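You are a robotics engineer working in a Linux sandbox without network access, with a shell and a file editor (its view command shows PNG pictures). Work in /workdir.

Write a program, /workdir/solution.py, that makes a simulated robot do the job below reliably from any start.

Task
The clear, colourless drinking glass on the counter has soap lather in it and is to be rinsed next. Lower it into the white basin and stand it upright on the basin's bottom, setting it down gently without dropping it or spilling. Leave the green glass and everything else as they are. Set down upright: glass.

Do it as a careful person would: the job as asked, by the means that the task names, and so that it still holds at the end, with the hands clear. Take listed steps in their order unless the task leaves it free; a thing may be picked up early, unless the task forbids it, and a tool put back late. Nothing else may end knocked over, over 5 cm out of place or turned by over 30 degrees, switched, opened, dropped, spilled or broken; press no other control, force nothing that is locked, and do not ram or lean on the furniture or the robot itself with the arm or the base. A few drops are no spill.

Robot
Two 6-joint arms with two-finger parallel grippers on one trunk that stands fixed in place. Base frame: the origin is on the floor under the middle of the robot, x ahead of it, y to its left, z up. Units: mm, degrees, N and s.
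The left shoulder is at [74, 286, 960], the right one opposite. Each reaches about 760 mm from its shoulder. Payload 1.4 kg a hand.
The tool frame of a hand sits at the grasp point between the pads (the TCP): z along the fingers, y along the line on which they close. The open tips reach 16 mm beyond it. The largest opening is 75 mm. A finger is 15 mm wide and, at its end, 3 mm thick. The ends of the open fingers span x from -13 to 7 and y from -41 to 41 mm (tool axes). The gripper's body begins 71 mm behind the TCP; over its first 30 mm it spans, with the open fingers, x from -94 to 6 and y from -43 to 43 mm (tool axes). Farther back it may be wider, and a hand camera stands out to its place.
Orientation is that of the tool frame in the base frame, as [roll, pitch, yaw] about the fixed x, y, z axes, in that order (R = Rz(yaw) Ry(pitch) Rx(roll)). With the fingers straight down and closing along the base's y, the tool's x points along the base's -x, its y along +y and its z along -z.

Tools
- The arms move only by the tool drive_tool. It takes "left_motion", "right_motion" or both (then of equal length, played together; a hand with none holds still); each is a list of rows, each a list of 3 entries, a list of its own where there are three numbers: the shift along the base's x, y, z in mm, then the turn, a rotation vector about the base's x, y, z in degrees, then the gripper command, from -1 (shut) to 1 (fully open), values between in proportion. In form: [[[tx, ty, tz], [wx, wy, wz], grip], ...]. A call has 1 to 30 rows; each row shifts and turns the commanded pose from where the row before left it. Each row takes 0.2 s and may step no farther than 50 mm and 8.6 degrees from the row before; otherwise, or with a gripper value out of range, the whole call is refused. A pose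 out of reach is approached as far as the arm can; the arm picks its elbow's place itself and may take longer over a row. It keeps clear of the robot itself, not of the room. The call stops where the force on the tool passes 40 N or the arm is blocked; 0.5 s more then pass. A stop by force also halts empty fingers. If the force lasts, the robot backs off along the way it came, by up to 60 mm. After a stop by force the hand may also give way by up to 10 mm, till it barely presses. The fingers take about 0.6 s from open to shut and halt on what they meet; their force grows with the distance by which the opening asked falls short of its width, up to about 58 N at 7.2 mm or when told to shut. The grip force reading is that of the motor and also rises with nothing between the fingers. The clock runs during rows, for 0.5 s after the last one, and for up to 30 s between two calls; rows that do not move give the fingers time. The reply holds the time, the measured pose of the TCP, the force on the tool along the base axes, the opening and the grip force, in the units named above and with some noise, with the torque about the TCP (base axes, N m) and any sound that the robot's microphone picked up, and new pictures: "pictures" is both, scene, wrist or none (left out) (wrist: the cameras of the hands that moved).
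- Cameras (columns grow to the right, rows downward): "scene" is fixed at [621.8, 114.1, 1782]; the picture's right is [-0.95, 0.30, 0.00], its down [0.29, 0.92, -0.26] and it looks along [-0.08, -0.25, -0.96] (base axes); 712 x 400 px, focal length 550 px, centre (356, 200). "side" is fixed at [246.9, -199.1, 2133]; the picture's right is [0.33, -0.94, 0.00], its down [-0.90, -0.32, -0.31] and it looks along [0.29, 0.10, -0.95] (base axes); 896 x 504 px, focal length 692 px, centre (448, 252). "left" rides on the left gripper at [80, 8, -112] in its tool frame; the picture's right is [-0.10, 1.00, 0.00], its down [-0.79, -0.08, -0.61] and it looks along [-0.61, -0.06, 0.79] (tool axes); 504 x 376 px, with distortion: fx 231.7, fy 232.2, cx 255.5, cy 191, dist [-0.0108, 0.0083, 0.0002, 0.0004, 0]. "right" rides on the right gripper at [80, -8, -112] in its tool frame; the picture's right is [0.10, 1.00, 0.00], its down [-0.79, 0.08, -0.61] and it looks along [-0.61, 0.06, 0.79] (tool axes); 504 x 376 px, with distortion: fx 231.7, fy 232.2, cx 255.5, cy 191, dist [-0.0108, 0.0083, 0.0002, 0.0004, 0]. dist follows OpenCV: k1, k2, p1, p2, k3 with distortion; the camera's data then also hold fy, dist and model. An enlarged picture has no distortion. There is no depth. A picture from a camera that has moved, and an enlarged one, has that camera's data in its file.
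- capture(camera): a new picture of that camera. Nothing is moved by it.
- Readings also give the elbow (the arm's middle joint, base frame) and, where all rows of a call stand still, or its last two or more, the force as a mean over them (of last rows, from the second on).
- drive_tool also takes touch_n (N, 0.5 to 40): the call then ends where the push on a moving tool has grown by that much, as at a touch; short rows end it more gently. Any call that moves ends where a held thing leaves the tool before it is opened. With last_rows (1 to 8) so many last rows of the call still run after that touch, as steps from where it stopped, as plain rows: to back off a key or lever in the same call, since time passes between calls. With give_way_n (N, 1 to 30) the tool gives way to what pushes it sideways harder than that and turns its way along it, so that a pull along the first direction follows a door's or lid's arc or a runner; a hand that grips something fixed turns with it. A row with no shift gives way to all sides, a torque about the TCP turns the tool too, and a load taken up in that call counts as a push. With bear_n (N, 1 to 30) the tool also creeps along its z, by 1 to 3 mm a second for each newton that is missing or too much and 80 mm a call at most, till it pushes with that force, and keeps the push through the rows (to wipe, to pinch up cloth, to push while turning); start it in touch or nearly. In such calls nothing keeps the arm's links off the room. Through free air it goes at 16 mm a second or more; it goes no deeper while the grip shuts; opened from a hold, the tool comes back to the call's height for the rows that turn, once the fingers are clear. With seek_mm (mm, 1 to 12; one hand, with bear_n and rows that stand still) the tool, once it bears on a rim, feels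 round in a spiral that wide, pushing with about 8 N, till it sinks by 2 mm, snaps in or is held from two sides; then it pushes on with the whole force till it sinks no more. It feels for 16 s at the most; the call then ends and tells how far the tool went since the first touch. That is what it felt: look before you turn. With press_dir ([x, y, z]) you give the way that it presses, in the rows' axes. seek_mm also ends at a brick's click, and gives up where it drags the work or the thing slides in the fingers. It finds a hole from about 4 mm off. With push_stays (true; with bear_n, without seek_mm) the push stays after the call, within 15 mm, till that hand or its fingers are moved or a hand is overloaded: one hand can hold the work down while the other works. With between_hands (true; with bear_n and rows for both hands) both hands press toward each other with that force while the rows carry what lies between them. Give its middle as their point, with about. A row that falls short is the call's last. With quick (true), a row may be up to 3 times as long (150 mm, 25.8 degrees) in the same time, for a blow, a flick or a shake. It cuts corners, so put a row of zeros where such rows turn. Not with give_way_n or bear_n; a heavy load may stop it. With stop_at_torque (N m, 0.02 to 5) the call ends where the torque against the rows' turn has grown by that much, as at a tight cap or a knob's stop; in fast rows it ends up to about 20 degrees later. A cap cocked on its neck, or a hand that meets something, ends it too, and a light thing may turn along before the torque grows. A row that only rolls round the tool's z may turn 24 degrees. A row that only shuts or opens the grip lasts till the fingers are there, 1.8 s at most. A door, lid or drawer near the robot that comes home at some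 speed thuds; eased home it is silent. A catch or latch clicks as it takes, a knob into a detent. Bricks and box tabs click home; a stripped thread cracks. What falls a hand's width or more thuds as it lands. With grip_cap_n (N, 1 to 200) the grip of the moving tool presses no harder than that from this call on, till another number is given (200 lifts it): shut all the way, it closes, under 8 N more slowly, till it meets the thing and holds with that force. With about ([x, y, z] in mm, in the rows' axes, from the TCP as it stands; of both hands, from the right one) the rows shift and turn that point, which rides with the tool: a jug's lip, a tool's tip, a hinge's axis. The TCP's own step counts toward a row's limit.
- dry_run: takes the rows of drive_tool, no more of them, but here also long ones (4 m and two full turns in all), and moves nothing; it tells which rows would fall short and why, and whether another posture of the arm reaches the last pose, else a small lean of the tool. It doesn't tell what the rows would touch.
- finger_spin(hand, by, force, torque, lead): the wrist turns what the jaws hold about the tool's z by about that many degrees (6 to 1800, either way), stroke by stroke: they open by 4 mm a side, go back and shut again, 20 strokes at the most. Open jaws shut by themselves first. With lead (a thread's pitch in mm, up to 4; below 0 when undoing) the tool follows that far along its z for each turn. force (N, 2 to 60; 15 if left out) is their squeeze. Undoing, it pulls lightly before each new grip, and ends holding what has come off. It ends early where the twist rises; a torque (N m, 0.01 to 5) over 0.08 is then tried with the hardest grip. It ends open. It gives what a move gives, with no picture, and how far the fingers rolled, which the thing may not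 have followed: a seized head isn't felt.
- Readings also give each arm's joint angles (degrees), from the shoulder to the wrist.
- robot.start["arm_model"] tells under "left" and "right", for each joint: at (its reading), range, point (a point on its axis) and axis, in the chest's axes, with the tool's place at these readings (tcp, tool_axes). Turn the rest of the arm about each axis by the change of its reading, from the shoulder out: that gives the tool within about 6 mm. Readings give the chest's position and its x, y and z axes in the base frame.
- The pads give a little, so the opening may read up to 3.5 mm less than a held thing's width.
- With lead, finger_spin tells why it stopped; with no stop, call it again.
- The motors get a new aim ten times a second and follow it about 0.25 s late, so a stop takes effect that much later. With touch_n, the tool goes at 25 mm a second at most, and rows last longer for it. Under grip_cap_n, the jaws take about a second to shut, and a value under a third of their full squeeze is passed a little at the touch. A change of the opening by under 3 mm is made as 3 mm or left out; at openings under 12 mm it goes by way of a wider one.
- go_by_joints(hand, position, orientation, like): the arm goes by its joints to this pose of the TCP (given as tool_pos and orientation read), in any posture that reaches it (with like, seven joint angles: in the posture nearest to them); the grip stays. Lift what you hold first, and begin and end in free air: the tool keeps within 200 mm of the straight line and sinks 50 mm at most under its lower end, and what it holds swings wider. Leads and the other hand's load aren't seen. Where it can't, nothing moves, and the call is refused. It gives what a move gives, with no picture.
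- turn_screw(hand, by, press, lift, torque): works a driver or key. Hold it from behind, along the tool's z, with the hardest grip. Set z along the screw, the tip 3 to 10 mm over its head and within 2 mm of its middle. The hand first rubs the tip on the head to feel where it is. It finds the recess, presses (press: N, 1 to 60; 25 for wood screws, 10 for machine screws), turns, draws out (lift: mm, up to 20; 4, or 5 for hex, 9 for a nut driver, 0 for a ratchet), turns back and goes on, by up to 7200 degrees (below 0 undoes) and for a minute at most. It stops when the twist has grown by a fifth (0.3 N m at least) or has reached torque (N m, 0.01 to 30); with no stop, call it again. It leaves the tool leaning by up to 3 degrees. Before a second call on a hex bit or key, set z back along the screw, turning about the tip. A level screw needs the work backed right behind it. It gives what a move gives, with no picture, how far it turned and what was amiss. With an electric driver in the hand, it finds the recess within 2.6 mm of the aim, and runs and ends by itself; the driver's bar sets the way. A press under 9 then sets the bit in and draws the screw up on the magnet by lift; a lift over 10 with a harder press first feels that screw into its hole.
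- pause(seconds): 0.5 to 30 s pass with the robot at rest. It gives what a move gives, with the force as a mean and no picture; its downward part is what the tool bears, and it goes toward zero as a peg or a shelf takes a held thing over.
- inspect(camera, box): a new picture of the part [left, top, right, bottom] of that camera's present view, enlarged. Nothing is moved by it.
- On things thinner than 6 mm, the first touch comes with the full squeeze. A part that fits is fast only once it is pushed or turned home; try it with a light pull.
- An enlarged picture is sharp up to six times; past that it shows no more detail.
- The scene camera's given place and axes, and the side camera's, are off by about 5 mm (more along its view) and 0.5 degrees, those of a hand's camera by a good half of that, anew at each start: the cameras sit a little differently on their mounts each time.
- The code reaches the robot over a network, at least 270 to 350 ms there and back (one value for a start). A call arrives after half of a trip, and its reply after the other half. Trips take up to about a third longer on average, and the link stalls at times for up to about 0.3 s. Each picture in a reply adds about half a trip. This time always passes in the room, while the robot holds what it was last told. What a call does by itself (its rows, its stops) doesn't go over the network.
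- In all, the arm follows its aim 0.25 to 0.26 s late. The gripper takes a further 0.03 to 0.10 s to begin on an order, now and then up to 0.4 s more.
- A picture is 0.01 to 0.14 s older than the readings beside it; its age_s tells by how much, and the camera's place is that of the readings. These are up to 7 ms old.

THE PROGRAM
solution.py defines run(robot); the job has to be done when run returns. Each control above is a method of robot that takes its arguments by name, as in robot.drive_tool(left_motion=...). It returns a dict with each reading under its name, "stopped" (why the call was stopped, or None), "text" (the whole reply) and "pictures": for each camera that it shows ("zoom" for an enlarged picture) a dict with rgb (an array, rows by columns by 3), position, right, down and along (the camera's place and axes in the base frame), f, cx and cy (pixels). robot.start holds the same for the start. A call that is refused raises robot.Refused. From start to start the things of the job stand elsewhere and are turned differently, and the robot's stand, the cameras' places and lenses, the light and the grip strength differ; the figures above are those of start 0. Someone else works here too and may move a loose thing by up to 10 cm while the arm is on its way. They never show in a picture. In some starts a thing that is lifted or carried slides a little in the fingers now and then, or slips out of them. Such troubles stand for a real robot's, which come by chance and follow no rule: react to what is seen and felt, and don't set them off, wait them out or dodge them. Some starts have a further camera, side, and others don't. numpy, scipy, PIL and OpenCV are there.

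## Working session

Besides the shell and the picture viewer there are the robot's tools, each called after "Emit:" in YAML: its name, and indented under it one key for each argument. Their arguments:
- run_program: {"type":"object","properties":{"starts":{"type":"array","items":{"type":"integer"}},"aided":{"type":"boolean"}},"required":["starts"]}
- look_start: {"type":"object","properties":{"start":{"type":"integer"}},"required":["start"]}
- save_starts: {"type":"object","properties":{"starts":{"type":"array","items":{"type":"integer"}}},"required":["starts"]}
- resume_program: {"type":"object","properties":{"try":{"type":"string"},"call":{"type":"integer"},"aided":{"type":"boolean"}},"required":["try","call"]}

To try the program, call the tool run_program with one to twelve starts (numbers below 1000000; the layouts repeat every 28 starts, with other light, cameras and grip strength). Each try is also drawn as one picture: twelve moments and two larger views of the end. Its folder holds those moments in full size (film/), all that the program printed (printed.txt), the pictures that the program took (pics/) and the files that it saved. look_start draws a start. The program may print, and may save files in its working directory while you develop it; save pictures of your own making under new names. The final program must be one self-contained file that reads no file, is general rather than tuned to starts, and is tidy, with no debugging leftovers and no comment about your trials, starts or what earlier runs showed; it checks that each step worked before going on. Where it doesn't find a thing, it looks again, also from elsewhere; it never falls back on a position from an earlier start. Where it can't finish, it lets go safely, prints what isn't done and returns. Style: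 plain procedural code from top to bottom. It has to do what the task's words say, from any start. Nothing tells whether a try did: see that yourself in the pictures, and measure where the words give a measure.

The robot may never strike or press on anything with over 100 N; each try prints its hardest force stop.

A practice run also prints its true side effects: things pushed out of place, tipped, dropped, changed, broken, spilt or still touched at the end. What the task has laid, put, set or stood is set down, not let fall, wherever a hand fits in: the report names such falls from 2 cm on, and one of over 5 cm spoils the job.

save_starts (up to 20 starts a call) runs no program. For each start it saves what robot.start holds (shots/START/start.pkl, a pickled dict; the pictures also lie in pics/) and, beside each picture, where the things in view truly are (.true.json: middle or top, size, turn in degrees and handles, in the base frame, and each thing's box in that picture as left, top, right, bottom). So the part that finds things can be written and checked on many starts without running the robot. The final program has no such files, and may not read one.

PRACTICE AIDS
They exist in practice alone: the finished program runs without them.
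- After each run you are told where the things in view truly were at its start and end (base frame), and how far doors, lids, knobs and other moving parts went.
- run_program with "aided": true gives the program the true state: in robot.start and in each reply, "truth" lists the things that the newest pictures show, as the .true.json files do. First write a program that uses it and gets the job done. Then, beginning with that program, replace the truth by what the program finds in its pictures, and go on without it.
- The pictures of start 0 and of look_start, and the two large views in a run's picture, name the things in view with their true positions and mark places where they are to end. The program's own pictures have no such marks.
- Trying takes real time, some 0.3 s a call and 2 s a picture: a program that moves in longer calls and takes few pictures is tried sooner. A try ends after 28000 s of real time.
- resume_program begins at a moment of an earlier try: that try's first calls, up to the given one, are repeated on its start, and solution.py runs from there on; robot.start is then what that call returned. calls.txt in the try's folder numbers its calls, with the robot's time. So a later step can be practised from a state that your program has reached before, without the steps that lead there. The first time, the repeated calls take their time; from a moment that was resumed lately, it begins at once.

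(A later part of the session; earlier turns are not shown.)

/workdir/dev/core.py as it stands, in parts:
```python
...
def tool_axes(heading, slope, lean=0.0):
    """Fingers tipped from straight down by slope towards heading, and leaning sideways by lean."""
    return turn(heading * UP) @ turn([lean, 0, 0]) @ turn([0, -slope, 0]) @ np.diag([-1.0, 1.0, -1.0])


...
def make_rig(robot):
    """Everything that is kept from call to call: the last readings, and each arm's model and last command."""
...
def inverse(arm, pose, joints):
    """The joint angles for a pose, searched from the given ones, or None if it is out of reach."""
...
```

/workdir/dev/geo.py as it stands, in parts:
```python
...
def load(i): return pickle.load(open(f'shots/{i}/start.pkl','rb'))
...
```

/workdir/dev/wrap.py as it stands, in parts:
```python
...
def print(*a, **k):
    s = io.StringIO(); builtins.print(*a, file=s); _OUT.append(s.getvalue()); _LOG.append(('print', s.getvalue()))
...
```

```bash
cd /workdir && cat dev/core.py
```

```text
"""Stand the clear drinking glass upright on the bottom of the white basin.

The glass is wider than the grippers open, so a hand pinches its wall at the rim.
Only the left hand has room at the basin's bottom. A glass beyond its reach is first
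brought over by the right hand and stood on the counter in front of the basin.

Lengths are in mm and angles in degrees. The glass is known by the middle of its rim,
the basin by the x, y and yaw of its opening.
"""
from types import SimpleNamespace

import cv2
import numpy as np
from scipy import ndimage, optimize
from scipy.spatial.transform import Rotation

UP = np.array([0.0, 0.0, 1.0])

# Measures of the washstand and the glasses. The basin's own x points away from the robot.
COUNTER_Z = 820.0
SLAB = 14.0
BASIN_HALF = np.array([139.0, 233.0])
BASIN_DEPTH = 138.0
DRAIN = np.array([-39.0, 0.0])
RIM_RADIUS, RIM_HEIGHT = 38.7, 83.0
GREEN_RADIUS, GREEN_HEIGHT = 41.5, 74.0

# The arms and the pinch.
JOINTS = [0, 1, 3, 4, 5, 6]
FRICTION_LAG = np.array([0.25, 0.9, 0.7, 0.4, 0.5, 0.3])
CAMERA_BODY, CAMERA_RADIUS = np.array([86.0, 0.0, -120.0]), 20.0
PINCH_RADIUS, PINCH_DEPTH, WALL_TAPER = 35.5, 9.0, 5.0
ENTRY_OPENING = 44.0
HOVER = 44.0
CARRY_LIFT = 40.0


class Unfinished(Exception):
    """The job cannot be carried on."""


# ---------------------------------------------------------------- geometry

def turn(vector):
    return Rotation.from_rotvec(vector, degrees=True).as_matrix()


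def turn_between(first, second):
    return Rotation.from_matrix(second @ first.T).as_rotvec(degrees=True)


def level_direction(heading):
    return turn(heading * UP)[:, 0]


def tool_axes(heading, slope, lean=0.0):
    """Fingers tipped from straight down by slope towards heading, and leaning sideways by lean."""
    return turn(heading * UP) @ turn([lean, 0, 0]) @ turn([0, -slope, 0]) @ np.diag([-1.0, 1.0, -1.0])


def from_basin(basin, x, y, z):
    return np.array([basin[0], basin[1], z]) + turn(basin[2] * UP) @ [x, y, 0.0]


def to_basin(basin, point):
    return (turn(-basin[2] * UP) @ (point - [basin[0], basin[1], 0.0]))[:2]


def circle(centre, axis, radius, count):
    first = np.cross([0.0, 1.0, 0.0], axis)
    first /= np.linalg.norm(first)
    angles = np.linspace(0, 2 * np.pi, count, endpoint=False)[:, None]
    return np.asarray(centre)[..., None, :] + radius * (np.cos(angles) * first + np.sin(angles) * np.cross(axis, first))


def level_distance(first, second):
    return np.linalg.norm((np.asarray(first) - second)[..., :2], axis=-1)


# ---------------------------------------------------------------- pictures

def project(pic, points):
    """Pixel coordinates of points in the base frame; far outside for points behind the camera."""
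    offset = np.asarray(points, float) - pic["position"]
    depth = offset @ pic["along"]
    x = offset @ pic["right"] / np.maximum(depth, 1.0)
    y = offset @ pic["down"] / np.maximum(depth, 1.0)
    if pic.get("dist") is not None:
        k1, k2, p1, p2, k3 = pic["dist"]
        r2 = np.minimum(x * x + y * y, 4.0)
        gain = 1 + k1 * r2 + k2 * r2 ** 2 + k3 * r2 ** 3
        x, y = (x * gain + 2 * p1 * x * y + p2 * (r2 + 2 * x * x),
                y * gain + 2 * p2 * x * y + p1 * (r2 + 2 * y * y))
    pixels = np.stack([pic["cx"] + pic["f"] * x, pic["cy"] + pic.get("fy", pic["f"]) * y], -1) - 0.5
    return np.where(depth[..., None] > 1.0, pixels, -1e4)


def pixels_per_mm(pic, point):
    return pic["f"] / max((np.asarray(point) - pic["position"]) @ pic["along"], 50.0)


def sample(image, pixels):
    """Interpolated values of a one-channel image, NaN outside it."""
    return ndimage.map_coordinates(image, [pixels[..., 1], pixels[..., 0]], order=1, cval=np.nan)


def log_colour(pic, blur):
    return np.log(cv2.GaussianBlur(pic["rgb"].astype(np.float32), (0, 0), blur) + 8.0)


def take_picture(rig, camera):
    return rig.robot.capture(camera=camera)["pictures"][camera]


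def enlarge(rig, camera, pic, point, reach):
    """An enlarged picture of what lies within reach of a point, or None if that is out of view."""
    middle, half = project(pic, point), reach * pixels_per_mm(pic, point)
    size = pic["rgb"].shape[1::-1]
    low, high = np.maximum(middle - half, 0), np.minimum(middle + half, size)
    if np.any(high - low < half):
        return None
    return rig.robot.inspect(camera=camera, box=[int(v) for v in (*low, *high)])["pictures"]["zoom"]


# ---------------------------------------------------------------- seeing a rim

def outline(pic, centre, axis, radius, count):
    """Pixels along a circle in space, with the unit normals of its image."""
    pixels = project(pic, circle(centre, axis, radius, count))
    tangent = np.roll(pixels, -1, -2) - np.roll(pixels, 1, -2)
    tangent /= np.linalg.norm(tangent, axis=-1, keepdims=True) + 1e-9
    return pixels, tangent[..., ::-1] * [1, -1]


def line_depth(middle, one, other):
    """How much darker the middle is than both of its sides."""
    return np.maximum(np.minimum(2 * np.minimum(one, other), (one + other) / 2 + middle) - 2 * middle, 0)


def shifted(image, dx, dy):
    return cv2.warpAffine(image, np.float32([[1, 0, dx], [0, 1, dy]]), image.shape[::-1], borderMode=cv2.BORDER_REPLICATE)


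def line_maps(pic, scale, slack):
    """For 12 directions, whether a dark line as thin as a rim passes within slack mm of each pixel (0 to 1)."""
    grey = log_colour(pic, max(0.5, 0.45 * scale)).mean(-1)
    gap = max(1.6, 2.2 * scale)
    near = cv2.getStructuringElement(cv2.MORPH_ELLIPSE, (2 * max(1, round(slack * scale)) + 1,) * 2)
    maps = []
    for angle in np.arange(12) * np.pi / 12:
        dx, dy = gap * np.cos(angle), gap * np.sin(angle)
        line = (grey + shifted(grey, -0.6 * dy, 0.6 * dx) + shifted(grey, 0.6 * dy, -0.6 * dx)) / 3
        maps.append(cv2.dilate(np.tanh(line_depth(line, shifted(line, dx, dy), shifted(line, -dx, -dy)) / 0.12), near))
    return np.stack(maps)


def ring_support(maps, pixels, normals):
    """The mean line strength along outlines."""
    which = np.rint(np.arctan2(normals[..., 1], normals[..., 0]) * 12 / np.pi).astype(int) % 12
    col, row = np.rint(pixels[..., 0]).astype(int), np.rint(pixels[..., 1]).astype(int)
    inside = (col >= 0) & (col < maps.shape[2]) & (row >= 0) & (row < maps.shape[1])
    return (maps[which, row * inside, col * inside] * inside).mean(-1)


def ring_seeds(pic, middle, reach, radius, rises, count):
    """The likeliest places for a level ring within reach of middle, count of them for each rise above it."""
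    maps = line_maps(pic, pixels_per_mm(pic, middle), 1.5)
    steps = np.arange(-reach, reach + 0.1, 2.5)
    seeds = []
    for rise in rises:
        grid = middle + np.stack(np.meshgrid(steps, steps, [rise], indexing="ij"), -1)[:, :, 0]
        score = np.array([ring_support(maps, *outline(pic, line, UP, radius, 40)) for line in grid])
        score -= 0.7 * ndimage.uniform_filter(score, 12)
        peaks = np.argwhere(score == ndimage.maximum_filter(score, 7))
        seeds += [grid[i, j] for i, j in peaks[np.argsort(-score[tuple(peaks.T)])[:count]]]
    return seeds


def fit_ring(pic, centre, radius, height_sd, tilt_sd):
    """Fit a ring to the dark line near its outline; height_sd and tilt_sd say how freely it may rise and tip.

    Gives its centre, its axis and its cover, the share of it that lies on the line."""
    scale = pixels_per_mm(pic, centre)
    grey = log_colour(pic, max(0.5, 0.35 * scale)).mean(-1)
    unit = max(0.8, 0.6 * scale)
    gap = round(2 * max(1.6, 2.2 * scale) / unit)

    def ring(x):
        return centre + x[:3], turn([x[3], x[4], 0.0]) @ UP

    def misses(x):
        return ((project(pic, circle(*ring(x), radius, 120)) - found) * normals).sum(1) / unit

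    x = np.zeros(5)
    for width in (7, 4, 3, 2, 2):
        pixels, normals = outline(pic, *ring(x), radius, 120)
        steps = np.arange(-2 * width - gap, 2 * width + gap + 1) * unit / 2
        profile = sample(grey, pixels[:, None] + steps[:, None] * normals[:, None])
        profile = (profile + np.roll(profile, 1, 0) + np.roll(profile, -1, 0)) / 3
        depth = np.nan_to_num(line_depth(profile[:, gap:-gap], profile[:, :-2 * gap], profile[:, 2 * gap:]))
        steps = steps[gap:-gap]
        best = np.argmax(depth * (1 - 0.5 * (steps / steps[-1]) ** 2), 1)
        weight = np.tanh(depth[np.arange(len(best)), best] / 0.08)
        found = pixels + steps[best, None] * normals
        x = optimize.least_squares(lambda x: np.r_[weight * misses(x), x[2] / height_sd, x[3:] / tilt_sd],
                                   x, loss="cauchy", f_scale=max(0.7, width / 4), max_nfev=15).x
    centre, axis, cover = *ring(x), float(np.mean(weight * (np.abs(misses(x)) < 1.2)))
    return SimpleNamespace(centre=centre, axis=axis, cover=cover)


def green_share(pic, centre):
    """The share of green pixels within a rim."""
    red, green, blue = np.moveaxis(log_colour(pic, 1.0), -1, 0)
    pixels = project(pic, np.concatenate([circle(centre, UP, radius, 36) for radius in (20, 27, 33)]))
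    return float(np.mean(sample(green - np.maximum(red, blue), pixels) > 0.18))


def best_ring(pic, middle, reach, radius, from_hand):
    """The best rim within reach of middle. The camera of a hand is less sure of height and tilt."""
    rises, height_sd, tilt_sd = ((-20, -10, 0, 10, 20), 10.0, 5.0) if from_hand else ((0,), 2.0, 0.3)
    seeds = ring_seeds(pic, middle, reach, radius, rises, 2)
    return max((fit_ring(pic, seed, radius, height_sd, tilt_sd) for seed in seeds), key=lambda ring: ring.cover)


# ---------------------------------------------------------------- seeing the basin

def whiteness(pic):
    """High on white and grey, low on the beige counter and on purple, NaN where it is too dark to tell."""
    colour = log_colour(pic, 0.8)
    red, green, blue = np.moveaxis(colour, -1, 0)
    white = blue - (red + green) / 2 - 4 * np.maximum((red + blue) / 2 - green - 0.08, 0)
    return np.where(colour.mean(-1) > np.log(30), np.clip(white, -0.36, 0.0), np.nan)


def basin_border(pic, basins):
    """Points along the border of the white as this camera sees it, and their inward directions."""
    spots, inward = [], []
    for k in (0, 1):
        for sign in (-1.0, 1.0):
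            for place in np.arange(15 - BASIN_HALF[1 - k], BASIN_HALF[1 - k] - 10, 12.0):
                spots.append(np.roll([sign * BASIN_HALF[k], place], k))
                inward.append(np.roll([-sign, 0.0], k))
    frame = np.swapaxes(turn(basins[..., 2:] * UP)[..., :2], -1, -2)
    inward = np.array(inward) @ frame
    points = np.array(spots) @ frame + (basins * [1, 1, 0] + COUNTER_Z * UP)[..., None, :]
    points[..., 2] -= SLAB * (((pic["position"] - points) * inward).sum(-1) > 0)
    return points, inward


def basin_contrast(pic, white, basins, margin):
    """The share of each basin's border that is white inside and beige outside."""
    points, inward = basin_border(pic, basins)
    outside, inside, deep = (sample(white, project(pic, points + k * inward)) for k in (-margin, margin, 60.0))
    inside = np.where(deep + 0.05 < inside, deep + 0.05, inside)
    return np.nan_to_num(np.tanh((inside - outside) / 0.12)).mean(-1)


def fit_basin(pic, white, xs, ys):
    """The best basin among those with their middle at xs and ys, refined, and the contrast along its border."""
    basins = np.stack(np.meshgrid(xs, ys, [-8.0, 0.0, 8.0]), -1).reshape(-1, 3)
    basin = basins[np.argmax(basin_contrast(pic, white, basins, 14.0))]
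    for step, margin in ((4.0, 8.0), (2.0, 4.0), (1.0, 2.5)):
        basins = basin + np.stack(np.meshgrid(*[np.arange(-4, 5) * step] * 3), -1).reshape(-1, 3) * [1, 1, 0.3]
        basin = basins[np.argmax(basin_contrast(pic, white, basins, margin))]
    return basin, float(basin_contrast(pic, white, basin, 6.0))


def mask_hand(white, pic, tcp, axes):
    """Blank out the shut fingers and the gripper's body in the picture of that hand."""
    fingers = [[x, y * w, z] for y in (-1, 1) for x, w, z in ((7, 5, 20), (-13, 5, 20), (7, 32, -55), (-94, 32, -55))]
    body = [[x, y, z] for y in (-50, 50) for x in (10, -94) for z in (-55, -130)]
    mask = np.zeros(white.shape, np.uint8)
    for part in (fingers, body):
        cv2.fillConvexPoly(mask, cv2.convexHull(project(pic, tcp + np.array(part) @ axes.T).astype(np.int32)), 1)
    return np.where(cv2.dilate(mask, np.ones((15, 15), np.uint8)) > 0, np.nan, white)


def fit_basin_from_hand(pic, tcp, axes, guess):
    """The basin as the readings of this hand place it, and the share of its border that was seen.

    The hand is turned a little differently than it reads, so that turn about the TCP is fitted as well."""
    white = mask_hand(whiteness(pic), pic, tcp, axes)
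    near = np.arange(-72, 73, 12.0)
    basin, _ = fit_basin(pic, white, guess[0] + near, guess[1] + near)

    def border(x, inset):
        points, inward = basin_border(pic, basin + [x[0], x[1], 0.0])
        return project(pic, tcp + (points + inset * inward + x[2] * UP - tcp) @ turn(x[3:]))

    def misses(x):
        return ((border(x, 0.0) - found) * normals).sum(1)

    x = np.zeros(6)
    for width in (24, 12, 6, 4):
        pixels = border(x, 0.0)
        along = np.gradient(pixels, axis=0)
        normals = border(x, 5.0) - pixels
        normals /= np.linalg.norm(normals, axis=1, keepdims=True) + 1e-9
        steps = np.arange(-width - 3, width + 3.1, 0.5)
        profile = sample(white, pixels[:, None] + steps[:, None] * normals[:, None])
        rise = np.nan_to_num(profile[:, 12:] - profile[:, :-12] + profile[:, 8:-4] - profile[:, 4:-8])
        best = np.argmax(rise, 1)
        weight = np.clip(rise[np.arange(len(best)), best] / 0.15 - 0.5, 0, 1)
        found = pixels + steps[6:-6][best, None] * normals
        x = optimize.least_squares(lambda x: np.r_[weight * misses(x), x[2] / 4.0, x[3:] / 5.0],
                                   x, loss="cauchy", f_scale=width / 4).x
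    print("DBG basin fit", basin, x)
    return np.array([basin[0] + x[0], basin[1] + x[1], guess[2]]), float(np.mean(weight * (np.abs(misses(x)) < 2)))


# ---------------------------------------------------------------- arms

def read_pose(rig, hand):
    axes = Rotation.from_euler("xyz", rig.now[hand + "_orientation"], degrees=True).as_matrix()
    return np.array(rig.now[hand + "_tool_pos"], float), axes


def read_joints(rig, hand):
    return np.array(rig.now[hand + "_joint angles"], float)[JOINTS]


def make_rig(robot):
    """Everything that is kept from call to call: the last readings, and each arm's model and last command."""
    start = robot.start
    rig = SimpleNamespace(robot=robot, now=start, arms={}, holding=None,
                          cameras=[name for name in ("scene", "side") if name in start["pictures"]])
    chest, origin = np.array(start["chest axes"], float).T, np.array(start["chest position"], float)
    for hand in ("left", "right"):
        model = start["arm_model"][hand]
        axes = np.array(model["axis"], float)[JOINTS] @ chest.T
< truncated lines 332-401 >
...  shift, twist = pose[0] - last[0], turn_between(last[1], pose[1])
        count = int(np.ceil(max(np.linalg.norm(shift) / (0.2 * speed), np.linalg.norm(twist) / 4.0, 1.0)))
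        for share in np.arange(1, count + 1) / count:
            wanted = inverse(arm, (last[0] + share * shift, turn(share * twist) @ last[1]), joints)
            if wanted is not None:
                arm.sense = np.clip(arm.sense + (wanted - joints) / 0.2, -1, 1)
                joints = wanted
                aims.append(forward(arm, joints + FRICTION_LAG * arm.sense + arm.sag)[:2])
        last = pose
    if wanted is None:
        raise Unfinished(f"the {hand} hand cannot reach {np.round(last[0])}")
    if not drive(rig, hand, aims + aims[-1:]):
        return False
    arm.sag = np.clip(arm.sag + 0.5 * np.clip(joints - read_joints(rig, hand), -1.5, 1.5), -3, 3)
    return True


def settle(rig, hand, pose, speed, tolerance):
    """Go to a pose and correct until the hand reads within the tolerance. False if it does not get there."""
    for _ in range(5):
        if not move(rig, hand, [pose], speed):
            return False
        miss = np.linalg.norm(read_pose(rig, hand)[0] - pose[0])
        if miss < tolerance:
            break
    return miss < tolerance + 3


def set_opening(rig, hand, opening, step=8.0):
    arm = rig.arms[hand]
    count = int(np.ceil(abs(opening - arm.opening) / step))
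    openings = list(np.linspace(arm.opening, opening, count + 1)[1:]) + [opening] * 3
    drive(rig, hand, [arm.aim] * len(openings), openings)


def travel(rig, hand, pose):
    """Take an empty hand to a pose by a way that lies well above the glasses."""
    safe = COUNTER_Z + RIM_HEIGHT + 75
    tcp, axes = read_pose(rig, hand)
    poses = [pose]
    if pose[0][2] < safe:
        poses.insert(0, (pose[0] + (safe - pose[0][2]) * (UP - 0.6 * pose[1][:, 2] * [1, 1, 0]), pose[1]))
    if tcp[2] < safe:
        poses.insert(0, (tcp + (safe - tcp[2]) * (UP - 0.6 * axes[:, 2] * [1, 1, 0]), axes))
    if not move(rig, hand, poses, 160):
        raise Unfinished(f"the {hand} hand was stopped on its way: {rig.now['stopped']}")


def step_aside(rig, hand):
    """Take a hand back in front of its own shoulder, where it leaves room to the other."""
    arm = rig.arms[hand]
    travel(rig, hand, (arm.points[0] * [1, 1, 0] + [210.0, 0.0, COUNTER_Z + 180], tool_axes(0, 0)))


# ---------------------------------------------------------------- finding things

def locate_basin(pictures):
    """The basin from the fixed cameras, or None."""
    fits = []
    for pic in pictures.values():
        basin, contrast = fit_basin(pic, whiteness(pic), np.arange(400, 901, 12.0), np.arange(-400, 501, 12.0))
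        if contrast > 0.28:
            fits.append((contrast * pic["along"][2] ** 2, basin))
    return max(fits, key=lambda fit: fit[0])[1] if fits else None


def locate_glasses(rig, pictures):
    """The rims of the clear and the green glass on the counter from the fixed cameras; None for one not seen."""
    middle = np.array([600.0, -100.0, COUNTER_Z + RIM_HEIGHT])
    clear = green = None
    for camera, pic in sorted(pictures.items(), key=lambda item: item[1]["along"][2]):
        for seed in ring_seeds(pic, middle, 450, RIM_RADIUS, (0,), 5):
            is_green = green_share(pic, seed) > 0.25
            if (green if is_green else clear) is not None or seed[0] > 880:
                continue
            zoom = enlarge(rig, camera, pic, seed, 85)
            if zoom is None:
                continue
            if is_green:
                ring = best_ring(zoom, seed + (GREEN_HEIGHT - RIM_HEIGHT) * UP, 35, GREEN_RADIUS, False)
                green = ring.centre if ring.cover > 0.4 else None
            else:
                ring = best_ring(zoom, seed, 15, RIM_RADIUS, False)
                clear = ring.centre if ring.cover > 0.6 and green_share(zoom, ring.centre) < 0.2 else None
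            print("DBG seed", camera, seed, is_green, ring, green_share(zoom, ring.centre))
    return clear, green


def measure_basin(rig, basin):
    """Look down on the basin with the left hand, which is to work in it."""
    set_opening(rig, "left", 0.0, 25.0)
    pose = from_basin(basin, -BASIN_HALF[0] - 50, 0, COUNTER_Z + 215), tool_axes(basin[2], 14)
    travel(rig, "left", pose)
    seen, share = fit_basin_from_hand(take_picture(rig, "left"), *read_pose(rig, "left"), basin)
    print("DBG basin", basin, seen, share)
    return seen if share > 0.4 else basin


# ---------------------------------------------------------------- planning

def pinch_pose(rim, pinch):
    """The pose of a hand that pinches the wall on its left (side 1) or right (side -1)."""
    ahead, left = level_direction(pinch.heading), level_direction(pinch.heading + 90)
    tcp = rim + pinch.side * PINCH_RADIUS * left + 2.0 * ahead - PINCH_DEPTH * UP
    return tcp, tool_axes(pinch.heading, pinch.slope, -pinch.side * WALL_TAPER)


def raised(pose, height):
    return pose[0] + height * UP, pose[1]


def plan_basin(rig, basin):
    """The place beside the drain, and the left hand's pinch there, that leave most room to camera and elbow."""
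    arm, plans = rig.arms["left"], []
    for x, y in ((10, 55), (0, 62), (-10, 68)):
        rim = from_basin(basin, x, y, COUNTER_Z - BASIN_DEPTH + RIM_HEIGHT)
        for slope in range(42, 64, 3):
            for heading in range(-75, -44, 5):
                pinch = SimpleNamespace(heading=heading + basin[2], slope=slope, side=-1)
                tcp, axes = pinch_pose(rim, pinch)
                room = np.min(BASIN_HALF - [0, 15] - np.abs(to_basin(basin, tcp + axes @ CAMERA_BODY))) - CAMERA_RADIUS
                joints = inverse(arm, (tcp, axes), arm.at) if room > 15 else None
                if joints is not None and joints[2] > 30:
                    plans.append((min(room, 1.5 * (joints[2] - 17), 40) - 0.8 * slope, rim, pinch, room, joints))
    if not plans:
        raise Unfinished("the left hand cannot reach the basin's bottom")
    print("DBG plan", max(plans, key=lambda plan: plan[0]))
    return max(plans, key=lambda plan: plan[0])[1:3]


def room_beside_green(pose, side, green):
    """How far the outer finger, the camera and the gripper's body stay from the green glass."""
    if green is None:
        return np.inf
    parts = [[0, side * 26, 16], [7, side * 34, -20], [7, side * 50, -55], CAMERA_BODY + [CAMERA_RADIUS, 0, 0]]
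    points = pose[0] + np.array(parts) @ pose[1].T
    return np.min(np.hypot(np.maximum(level_distance(points, green) - GREEN_RADIUS - 2, 0),
                           np.maximum(points[:, 2] - green[2], 0)))


def plan_pinch(rig, hand, rim, green, heading, slopes, sides):
    """The pinch nearest to the wanted heading that is in easy reach and clear of the green glass, or None."""
    arm = rig.arms[hand]
    options = [(abs(swing) + 2 * k + 40 * j, SimpleNamespace(heading=heading + swing, slope=slope, side=side))
               for swing in range(-45, 46, 15) for k, slope in enumerate(slopes) for j, side in enumerate(sides)]
    for room in (18, 8):
        for _, pinch in sorted(options, key=lambda option: option[0]):
            pose = pinch_pose(rim, pinch)
            if (room_beside_green(pose, pinch.side, green) > room and in_reach(arm, pose, 40)
                    and in_reach(arm, raised(pose, HOVER), 33)):
                return pinch
    return None


def plan_route(start, goal, green, basin):
    """Corners of a way over the counter, round the green glass and the basin's corner, and the lift it needs."""
    x0, y0 = to_basin(basin, start)
    lane = to_basin(basin, goal)[0]
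    corner = from_basin(basin, lane, max(y0, -BASIN_HALF[1] - 10), start[2])
    for x in np.arange(max(x0, lane), lane - 1, -20.0):
        route = [from_basin(basin, x, y0, start[2]), corner, goal]
        line = np.concatenate([np.linspace(a, b, 30) for a, b in zip([start] + route, route)])
        if green is None or level_distance(line, green).min() > min(115, level_distance(start, green) - 1):
            return route, CARRY_LIFT
    return [corner, goal], GREEN_HEIGHT + 25


# ---------------------------------------------------------------- handling the glass

def look_pose(arm, rim, heading, slope):
    """A pose from which the hand's camera looks down on the rim from some way off."""
    for back in (40, 55, 70, 85, 100, 130):
        pose = rim - back * level_direction(heading) + 90 * UP, tool_axes(heading, slope)
        if in_reach(arm, pose, 30):
            break
    return pose


def see_glass(rig, hand, rim, reach):
    """The clear glass near rim in a new picture of this hand, or None.

    The glass stands upright, so the tilt of its rim tells how the hand is turned beyond its reading."""
    pic = take_picture(rig, hand)
    ring = best_ring(pic, rim, reach, RIM_RADIUS, True)
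    tcp = read_pose(rig, hand)[0]
    error = turn(np.degrees(np.cross(ring.axis, UP)))
    centre = tcp + error @ (ring.centre - tcp)
    print("DBG see", hand, "want", rim, "got", centre, "tilt", np.degrees(ring.axis[:2]), "cover", ring.cover, green_share(pic, ring.centre))
    if ring.cover < 0.55 or ring.axis[2] < np.cos(np.radians(12)) or abs(centre[2] - rim[2]) > 25:
        return None
    return SimpleNamespace(rim=centre, error=error)


def has_glass(rig, hand):
    return 1.5 < rig.now[hand + "_grip_width"] < 16


def take_glass(rig, hand, rim, pinch):
    """Close in on the glass by the hand's camera and pinch it. Gives the hold, or None with the hand clear."""
    arm = rig.arms[hand]
    set_opening(rig, hand, ENTRY_OPENING, 25.0)
    travel(rig, hand, look_pose(arm, rim, pinch.heading, pinch.slope - 7))
    seen = see_glass(rig, hand, rim, 60)
    if seen is None:
        return None
    error = seen.error
    for _ in range(3):
        tcp, axes = pinch_pose(seen.rim, pinch)
        pose = tcp, error.T @ axes
        settle(rig, hand, raised(pose, HOVER), 80, 3.0)
        before, seen = seen, see_glass(rig, hand, seen.rim, 25)
        if seen is None:
            return None
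        if np.linalg.norm(seen.rim - before.rim) < 6:
            break
    pose = pinch_pose(seen.rim, pinch)[0], pose[1]
    settle(rig, hand, raised(pose, 28), 40, 3.0)
    if settle(rig, hand, pose, 30, 2.5):
        set_opening(rig, hand, 0.0)
        if has_glass(rig, hand):
            rig.holding = hand
            tcp, axes = read_pose(rig, hand)
            return SimpleNamespace(pinch=pinch, rim=seen.rim, error=error, tcp=tcp, sag=arm.sag.copy(),
                                   width=rig.now[hand + "_grip_width"])
    let_go(rig, hand)
    return None


def held_pose(hold, rim, heading):
    """The pose that holds the glass upright with its rim at the given place."""
    spin = turn((heading - hold.pinch.heading) * UP)
    return rim + spin @ (hold.tcp - hold.rim), spin @ hold.error.T @ pinch_pose(rim, hold.pinch)[1]


def lower_to_rest(rig, hand, pose):
    """Lower the hand in small steps until it follows no more. Gives how far above pose that is, or None."""
    arm = rig.arms[hand]
    heights = [read_pose(rig, hand)[0][2]]
    while len(heights) < 25 and heights[-1] > pose[0][2] - 25:
        if not drive(rig, hand, [raised(arm.aim, -2.5), raised(arm.aim, -5.0), raised(arm.aim, -5.0)]):
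            break
        heights.append(read_pose(rig, hand)[0][2])
        if len(heights) > 4 and heights[-5] - heights[-1] < 4.5:
            return heights[-1] - pose[0][2]
    return None


def let_go(rig, hand):
    """Take the push off the hand, open it gently and draw it up out of the glass."""
    arm = rig.arms[hand]
    pose = read_pose(rig, hand)
    arm.sense = np.zeros(6)
    drive(rig, hand, [forward(arm, read_joints(rig, hand) + arm.sag)[:2]] * 2)
    set_opening(rig, hand, ENTRY_OPENING, 5.0)
    rig.holding = None
    settle(rig, hand, raised(pose, HOVER + 6), 40, 6.0)


def relay(rig, rim, green, basin):
    """Bring the glass with the right hand to the counter in front of the basin. Gives where it was left."""
    arm = rig.arms["right"]
    goal = from_basin(basin, -BASIN_HALF[0] - 64, 0, rim[2])
    pinch = plan_pinch(rig, "right", rim, green, azimuth(arm, rim), range(42, 64, 3), (1, -1))
    print("DBG pinch", pinch)
    if pinch is None:
        raise Unfinished("no hand can take hold of the glass where it stands")
    hold = take_glass(rig, "right", rim, pinch)
    if hold is None:
        return None
    goal[2] = hold.rim[2]
    route, lift = plan_route(hold.rim, goal, green, basin)
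    print("DBG route", route, lift)
    settle(rig, "right", held_pose(hold, hold.rim + lift * UP, pinch.heading), 50, 6.0)
    for point in route:
        move(rig, "right", [held_pose(hold, point + lift * UP, azimuth(arm, point))], 100)
    pose = held_pose(hold, goal, azimuth(arm, goal))
    settle(rig, "right", raised(pose, 22), 50, 6.0)
    print("DBG rest", lower_to_rest(rig, "right", pose))
    arm.sag = hold.sag
    let_go(rig, "right")
    step_aside(rig, "right")
    return goal


def put_in_basin(rig, rim, pinch, goal, final, basin):
    arm = rig.arms["left"]
    hold = take_glass(rig, "left", rim, pinch)
    if hold is None:
        return None
    settle(rig, "left", held_pose(hold, hold.rim + 25 * UP, pinch.heading), 50, 6.0)
    goal = goal + (hold.rim[2] - COUNTER_Z - RIM_HEIGHT) * UP
    x, y = to_basin(basin, goal)
    pose = held_pose(hold, goal, final.heading)
    move(rig, "left", [held_pose(hold, from_basin(basin, -BASIN_HALF[0] + 70, y, hold.rim[2] + 25), final.heading),
                       held_pose(hold, from_basin(basin, x, y, hold.rim[2] - 20), final.heading)], 100)
    move(rig, "left", [raised(pose, 60)], 80)
    settle(rig, "left", raised(pose, 25), 50, 5.0)
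    print("DBG rest", lower_to_rest(rig, "left", pose))
    take_picture(rig, "left")
    arm.sag = hold.sag
    let_go(rig, "left")
    move(rig, "left", [raised(pose, 75)], 60)
    see_glass(rig, "left", goal, 40)
    move(rig, "left", [raised(pose, 125)], 60)
    see_glass(rig, "left", goal, 40)
    step_aside(rig, "left")
    return goal


def run(robot):
    rig = make_rig(robot)
    pictures = {camera: robot.start["pictures"][camera] for camera in rig.cameras}
    basin = locate_basin(pictures)
    rim, green = locate_glasses(rig, pictures)
    basin = measure_basin(rig, basin)
    goal, final = plan_basin(rig, basin)
    step_aside(rig, "left")
    for _ in range(6):
        pinch = plan_pinch(rig, "left", rim, green, final.heading + 15, [final.slope], [final.side])
        print("DBG left pinch", pinch)
        if pinch is None:
            rim = relay(rig, rim, green, basin)
        else:
            rim = put_in_basin(rig, rim, pinch, goal, final, basin)
            if rim is not None:
                return
        if rim is None:
            for hand in ("left", "right"):
                step_aside(rig, hand)
            rim, green = locate_glasses(rig, {camera: take_picture(rig, camera) for camera in rig.cameras})
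```

```bash
cd /workdir && cat dev/wrap.py dev/mk.sh dev/kin.py dev/geo.py dev/mont.py; ls runs; ls dev
```

```text
# ======== development wrapper ========
import pickle, builtins, io, traceback, time as _time
np.set_printoptions(precision=1, suppress=True, linewidth=250)
_LOG = []; _OUT = []
def print(*a, **k):
    s = io.StringIO(); builtins.print(*a, file=s); _OUT.append(s.getvalue()); _LOG.append(('print', s.getvalue()))
def _glass(r):
    return [(t['centre'], t['tilt'], t['foot_top_z'][0]) for t in r.get('truth') or [] if t['name'] == 'glass' and min(t['size'][:2]) < 82 and t['size'][2] > 78]
class _Spy:
    def __init__(s, robot):
        s.r = robot; s.start = robot.start; s.Refused = robot.Refused; s.n = 0
        if NO_SIDE:
            s.start = dict(robot.start); s.start['pictures'] = {k: v for k, v in robot.start['pictures'].items() if k != 'side'}
    def __getattr__(s, name):
        def f(**kw):
            r = getattr(s.r, name)(**kw); s.n += 1
            _LOG.append((name, kw, {k: v for k, v in r.items() if k != 'pictures'}))
            if name == 'drive_tool':
                h = 'left' if 'left_motion' in kw else 'right'
                who = '<'.join(f.name for f in traceback.extract_stack()[-3:-6:-1])
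                print(s.n, f"t{r['clock']:.0f}", h[0], who, len(kw[h + '_motion']), np.array(r[h + '_tool_pos']), 'Fz', r[h + '_force'][2], 'w', r[h + '_grip_width'], 'el', r[h + '_joint angles'][3], _glass(r), r['stopped'] or '', 'REACH' if 'out of reach' in r['text'] else '', r.get('sound') or r.get('heard') or '')
            else: print(s.n, name, kw.get('camera'), _glass(r))
            return r
        return f
_run = run
def run(robot):
    try: _run(_Spy(robot))
    except Exception: print(traceback.format_exc()); builtins.print(traceback.format_exc()[-400:])
    finally:
        open('trace.txt', 'w').write(''.join(_OUT)); pickle.dump(_LOG, open('log.pkl', 'wb'))
        builtins.print(''.join(l for l in _OUT if not l[0].isdigit() and not l.startswith('DBG'))[-400:])
#!/bin/bash
cd /workdir; (cat dev/core.py; [ -n "$2" ] && cat $2; cat dev/wrap.py; echo "NO_SIDE = ${1:-False}") > solution.py
import numpy as np
from scipy.spatial.transform import Rotation as Rot
from scipy.optimize import least_squares
J=[0,1,3,4,5,6]
class Arm:
    def __init__(s,start,side):
        m=start['arm_model'][side]
        C=np.array(start['chest axes']).T; c=np.array(start['chest position'])
        s.at=np.array(m['at'])[J]; s.rng=np.array(m['range'])[J]
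        s.pt=np.array(m['point'])[J]@C.T+c; s.ax=np.array(m['axis'])[J]@C.T
        s.ax/=np.linalg.norm(s.ax,axis=1)[:,None]
        s.tcp=C@np.array(m['tcp'])+c; s.R=Rot.from_matrix(C@np.array(m['tool_axes']).T).as_matrix()
    def fk(s,q,allp=False):
        R=np.eye(3); t=np.zeros(3); pts=[];axs=[]
        for k in range(6):
            pts.append(R@s.pt[k]+t); axs.append(R@s.ax[k])
            a=s.ax[k];th=np.radians(q[k]-s.at[k])
            K=np.array([[0,-a[2],a[1]],[a[2],0,-a[0]],[-a[1],a[0],0]])
            r=np.eye(3)+np.sin(th)*K+(1-np.cos(th))*K@K
            t=t+R@(s.pt[k]-r@s.pt[k]); R=R@r
        p=R@s.tcp+t
        return (p,R@s.R,np.array(pts),np.array(axs)) if allp else (p,R@s.R)
    def ik(s,p,R,q0=None,it=40):
        q=np.array(s.at if q0 is None else q0,float)
        for _ in range(it):
            P,Q,pts,axs=s.fk(q,True)
            e=np.r_[p-P,Rot.from_matrix(R@Q.T).as_rotvec()*300]
            if np.linalg.norm(e)<0.05: break
            Jm=np.vstack([np.cross(axs,P-pts).T,axs.T*300])
            dq=np.degrees(np.linalg.solve(Jm.T@Jm+25*np.eye(6),Jm.T@e))
            dq*=min(1,20/np.abs(dq).max())
            q=np.clip(q+dq,s.rng[:,0],s.rng[:,1])
        return q,np.linalg.norm(e)
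def toolR(psi,theta,lean=0):
    R0=np.array([[-1,0,0],[0,1,0],[0,0,-1.]])
    return (Rot.from_euler('z',psi,degrees=True)*Rot.from_euler('x',lean,degrees=True)*Rot.from_euler('y',-theta,degrees=True)).as_matrix()@R0
import pickle,json,numpy as np,cv2
from scipy.spatial.transform import Rotation as Rot
def load(i): return pickle.load(open(f'shots/{i}/start.pkl','rb'))
def truth(i):
    return json.load(open(f'shots/{i}/pics/000_side.true.json'))['things']
def loadpic(path):
    p=json.load(open(path.replace('.png','.json')))
    p={k:(np.array(v) if isinstance(v,list) else v) for k,v in p.items()}
    p['rgb']=cv2.imread(path)[:,:,::-1].copy()
    return p
def proj(p,P):
    d=np.asarray(P,float)-p['position']
    z=d@p['along']; x=d@p['right']/z; y=d@p['down']/z
    if 'dist' in p:
        k1,k2,p1,p2,k3=p['dist']; r2=x*x+y*y; k=1+k1*r2+k2*r2*r2+k3*r2**3
        x,y=x*k+2*p1*x*y+p2*(r2+2*x*x),y*k+p1*(r2+2*y*y)+2*p2*x*y
    return np.stack([p['cx']+p['f']*x,p['cy']+p.get('fy',p['f'])*y],-1)
def rect(p,z,x0,x1,y0,y1,s=1.0):
    xs=np.arange(x1,x0,-s); ys=np.arange(y1,y0,-s)
    X,Y=np.meshgrid(xs,ys,indexing='ij')
    uv=proj(p,np.stack([X,Y,X*0+z],-1)).astype(np.float32)
    return cv2.remap(p['rgb'],uv[...,0],uv[...,1],cv2.INTER_CUBIC)
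def ray(p,u,v):
    d=p['along']+p['right']*(u-p['cx'])/p['f']+p['down']*(v-p['cy'])/p.get('fy',p['f'])
    return d/np.linalg.norm(d)
import cv2,numpy as np,sys
def mont(files,cols,w,out,labels=None):
    ims=[]
    for k,f in enumerate(files):
        im=cv2.imread(f) if isinstance(f,str) else f
        im=cv2.resize(im,(w,int(im.shape[0]*w/im.shape[1])),interpolation=cv2.INTER_AREA if im.shape[1]>w else cv2.INTER_CUBIC)
        if labels: cv2.putText(im,str(labels[k]),(4,16),0,0.55,(0,255,255),1)
        ims.append(im)
    h=max(i.shape[0] for i in ims)
    ims=[cv2.copyMakeBorder(i,0,h-i.shape[0],0,0,0) for i in ims]
    while len(ims)%cols: ims.append(ims[0]*0)
    cv2.imwrite(out,np.vstack([np.hstack(ims[i:i+cols]) for i in range(0,len(ims),cols)]))
if __name__=='__main__':
    for k in range(3):
        r=list(range(k*12,k*12+12))
        mont([f'shots/{i}/pics/000_scene.png' for i in r],3,620,f'dev/m{k}.png',r)
003_start3
004_start0
005_start0
006_start3
008_start0
core.py
e1.py
e2.py
e3.py
geo.py
kin.py
lib0.py
lib1.py
m.png
m0.png
m1.png
m2.png
mk.sh
mont.py
ov.py
t.py
t2.py
vis.py
wrap.py
```

```bash
cd /workdir && sed -n 325,405p dev/core.py
```

```text
    rig = SimpleNamespace(robot=robot, now=start, arms={}, holding=None,
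                          cameras=[name for name in ("scene", "side") if name in start["pictures"]])
    chest, origin = np.array(start["chest axes"], float).T, np.array(start["chest position"], float)
    for hand in ("left", "right"):
        model = start["arm_model"][hand]
        axes = np.array(model["axis"], float)[JOINTS] @ chest.T
        rig.arms[hand] = SimpleNamespace(
            at=np.array(model["at"], float)[JOINTS], limits=np.array(model["range"], float)[JOINTS],
            points=np.array(model["point"], float)[JOINTS] @ chest.T + origin,
            axes=axes / np.linalg.norm(axes, axis=1, keepdims=True),
            tcp=chest @ model["tcp"] + origin,
            tool=Rotation.from_matrix(chest @ np.array(model["tool_axes"], float).T).as_matrix(),
            home=read_pose(rig, hand), aim=read_pose(rig, hand), opening=start[hand + "_grip_width"],
            sense=np.zeros(6), sag=np.zeros(6))
    return rig


def forward(arm, joints):
    """The TCP and the tool's axes at these joint angles, and how they change with each joint."""
    rotation, shift, points, axes = np.eye(3), np.zeros(3), [], []
    for point, axis, step in zip(arm.points, arm.axes, turn(arm.axes * (joints - arm.at)[:, None])):
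        points.append(rotation @ point + shift)
        axes.append(rotation @ axis)
        shift, rotation = shift + rotation @ (point - step @ point), rotation @ step
    tcp = rotation @ arm.tcp + shift
    return tcp, rotation @ arm.tool, np.vstack([np.radians(np.cross(axes, tcp - points).T), 5 * np.transpose(axes)])


def inverse(arm, pose, joints):
    """The joint angles for a pose, searched from the given ones, or None if it is out of reach."""
    limits = arm.limits + [3.0, -3.0]
    limits[2, 0] = 20.0
    for _ in range(30):
        tcp, axes, jacobian = forward(arm, joints)
        miss = np.r_[pose[0] - tcp, 5 * turn_between(axes, pose[1])]
        if np.linalg.norm(miss) < 0.1:
            return joints
        step = np.linalg.solve(jacobian.T @ jacobian + 0.01 * np.eye(6), jacobian.T @ miss)
        joints = np.clip(joints + step * min(1.0, 20 / np.abs(step).max()), *limits.T)
    return None


def in_reach(arm, pose, bend):
    """Whether the arm gets to the pose with its elbow still bent by that much."""
    joints = inverse(arm, pose, arm.at)
    return joints is not None and joints[2] >= bend


def azimuth(arm, point):
    return np.degrees(np.arctan2(*(point - arm.points[0])[1::-1]))


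def drive(rig, hand, aims, openings=None):
    """Command one pose per row, and an opening with each. False if the robot stopped on the way."""
    arm = rig.arms[hand]
    openings = openings or [arm.opening] * len(aims)
    for first in range(0, len(aims), 30):
        rows = []
        for aim, opening in zip(aims[first:first + 30], openings[first:]):
            shift, twist = aim[0] - arm.aim[0], turn_between(arm.aim[1], aim[1])
            shift, twist = shift * 49 / max(49, np.linalg.norm(shift)), twist * 8.4 / max(8.4, np.linalg.norm(twist))
            rows.append([shift.tolist(), twist.tolist(), float(np.clip(opening / 37.5 - 1, -1, 1))])
            arm.aim, arm.opening = (arm.aim[0] + shift, turn(twist) @ arm.aim[1]), opening
        rig.now = rig.robot.drive_tool(**{hand + "_motion": rows}, pictures="none")
        if rig.now["stopped"]:
            arm.aim, arm.sense = read_pose(rig, hand), np.zeros(6)
            return False
    return True


def move(rig, hand, poses, speed):
    """Go through poses on straight lines. The command leads each joint by what friction and sag take from it."""
    arm = rig.arms[hand]
    last, joints, aims = read_pose(rig, hand), read_joints(rig, hand), []
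    for pose in poses:
        shift, twist = pose[0] - last[0], turn_between(last[1], pose[1])
        count = int(np.ceil(max(np.linalg.norm(shift) / (0.2 * speed), np.linalg.norm(twist) / 4.0, 1.0)))
        for share in np.arange(1, count + 1) / count:
            wanted = inverse(arm, (last[0] + share * shift, turn(share * twist) @ last[1]), joints)
            if wanted is not None:
                arm.sense = np.clip(arm.sense + (wanted - joints) / 0.2, -1, 1)
```

```bash
cd /workdir && cat runs/008_start0/trace.txt | cut -c1-220; cat shots/0/pics/000_side.true.json | head -c 3000
```

```text
1 inspect scene [([706.0, -319.0, 862.0], 0, 820.0)]
DBG seed scene [ 707.5 -315.   903. ] False namespace(centre=array([ 709.2, -316.3,  903.6]), axis=array([-0.,  0.,  1.]), cover=0.9999992251396179) 0.0
2 inspect scene [([706.0, -319.0, 862.0], 0, 820.0)]
DBG seed scene [ 687.5 -182.5  903. ] True namespace(centre=array([ 690.4, -186.1,  898.4]), axis=array([-0.,  0.,  1.]), cover=0.9998957514762878) 0.4351851851851852
3 t8 l set_opening<measure_basin<run 6 [270.1  45.8 991.5] Fz 0.6 w 0.0 el 79.5 [([706.0, -319.0, 862.0], 0, 820.0)]   
Traceback (most recent call last):
  File "solution.py", line 758, in run
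    try: _run(_Spy(robot))
         ~~~~^^^^^^^^^^^^^
  File "solution.py", line 714, in run
    basin = measure_basin(rig, basin)
  File "solution.py", line 492, in measure_basin
    travel(rig, "left", pose)
    ~~~~~~^^^^^^^^^^^^^^^^^^^
  File "solution.py", line 444, in travel
    if not move(rig, hand, poses, 160):
           ~~~~^^^^^^^^^^^^^^^^^^^^^^^
  File "solution.py", line 410, in move
    raise Unfinished(f"the {hand} hand cannot reach {np.round(last[0])}")
<run_path>.Unfinished: the left hand cannot reach [ 476.   98. 1035.]

{"time_s": 0.0, "things": [{"name": "glass", "centre": [706.0, -319.0, 862.0], "size": [80.0, 78.0, 84.0], "yaw": 35.0, "tilt": 0, "foot_top_z": [820.0, 904.0], "box": [570, 235, 614, 280]}, {"name": "basin", "centre": [667.0, 103.0, 719.0], "size": [493.0, 305.0, 174.0], "yaw": -90.0, "tilt": 0, "foot_top_z": [632.0, 806.0], "box": [245, 132, 508, 322]}, {"name": "microfibre cloth", "centre": [534.0, -227.0, 827.0], "corners": [[606.0, -155.0, 823.0], [467.0, -148.0, 821.0], [463.0, -297.0, 838.0], [599.0, -301.0, 821.0]], "top_z": 847.0, "own_corners": [[467.0, -148.0, 821.0], [465.0, -161.0, 823.0], [461.0, -159.0, 827.0], [472.0, -151.0, 831.0]], "lies_open": 0.27, "box": [465, 286, 561, 380]}, {"name": "notice card", "centre": [477.0, -420.0, 820.0], "size": [50.0, 82.0, 1.0], "yaw": -90.0, "tilt": 0, "foot_top_z": [820.0, 821.0], "box": [585, 370, 622, 420]}, {"name": "glass", "centre": [686.0, -191.0, 857.0], "size": [86.0, 84.0, 75.0], "yaw": -80.0, "tilt": 0, "foot_top_z": [820.0, 895.0], "box": [500, 223, 545, 270]}]}
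```

View /workdir/start0/pics/000_side.png

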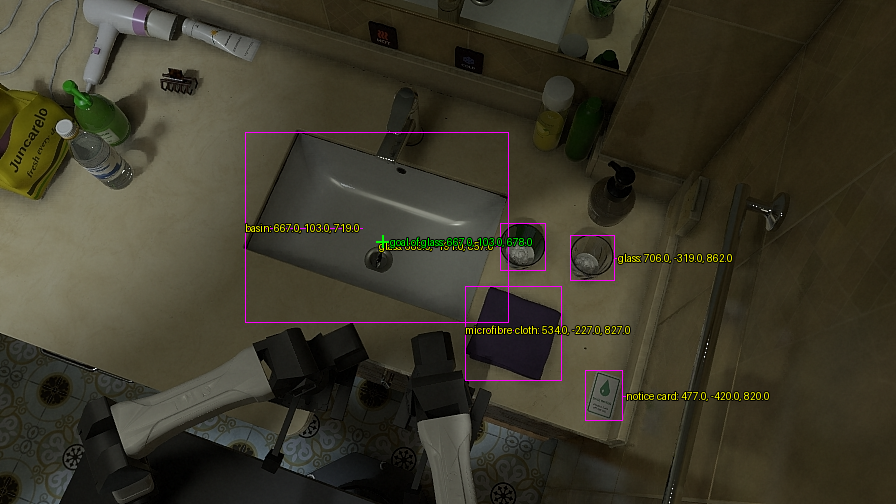

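```bash
cd /workdir && cat > dev/t.py <<'EOF'
import sys; sys.path.insert(0,'dev')
import core as c, geo, numpy as np
from types import SimpleNamespace as S
np.set_printoptions(precision=1,suppress=True)
rig=c.make_rig(S(start=geo.load(0)))
arm=rig.arms['left']
for x in (380,420,460,500,540):
  for z in (960,1000,1040):
    print(x,z,[ (s,None if (j:=c.inverse(arm,(np.array([x,103.,z]),c.tool_axes(0,s)),arm.at)) is None else round(j[2])) for s in (5,15,25,35,45)])
EOF
python3 dev/t.py
```

```text
380 960 [(5, 74), (15, 86), (25, 97), (35, 108), (45, 118)]
380 1000 [(5, 63), (15, 76), (25, 88), (35, 99), (45, 110)]
380 1040 [(5, None), (15, 63), (25, 77), (35, 89), (45, 101)]
420 960 [(5, 59), (15, 74), (25, 88), (35, 100), (45, 111)]
420 1000 [(5, None), (15, 63), (25, 78), (35, 92), (45, 104)]
420 1040 [(5, None), (15, None), (25, 66), (35, 81), (45, 94)]
460 960 [(5, None), (15, 60), (25, 77), (35, 91), (45, 104)]
460 1000 [(5, None), (15, 45), (25, 66), (35, 82), (45, 96)]
460 1040 [(5, None), (15, None), (25, 52), (35, 71), (45, 87)]
500 960 [(5, None), (15, 36), (25, 63), (35, 80), (45, 95)]
500 1000 [(5, None), (15, None), (25, 49), (35, 71), (45, 87)]
500 1040 [(5, None), (15, None), (25, None), (35, 58), (45, 77)]
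540 960 [(5, None), (15, None), (25, 41), (35, 67), (45, 84)]
540 1000 [(5, None), (15, None), (25, None), (35, 55), (45, 75)]
540 1040 [(5, None), (15, None), (25, None), (35, 36), (45, 64)]
```

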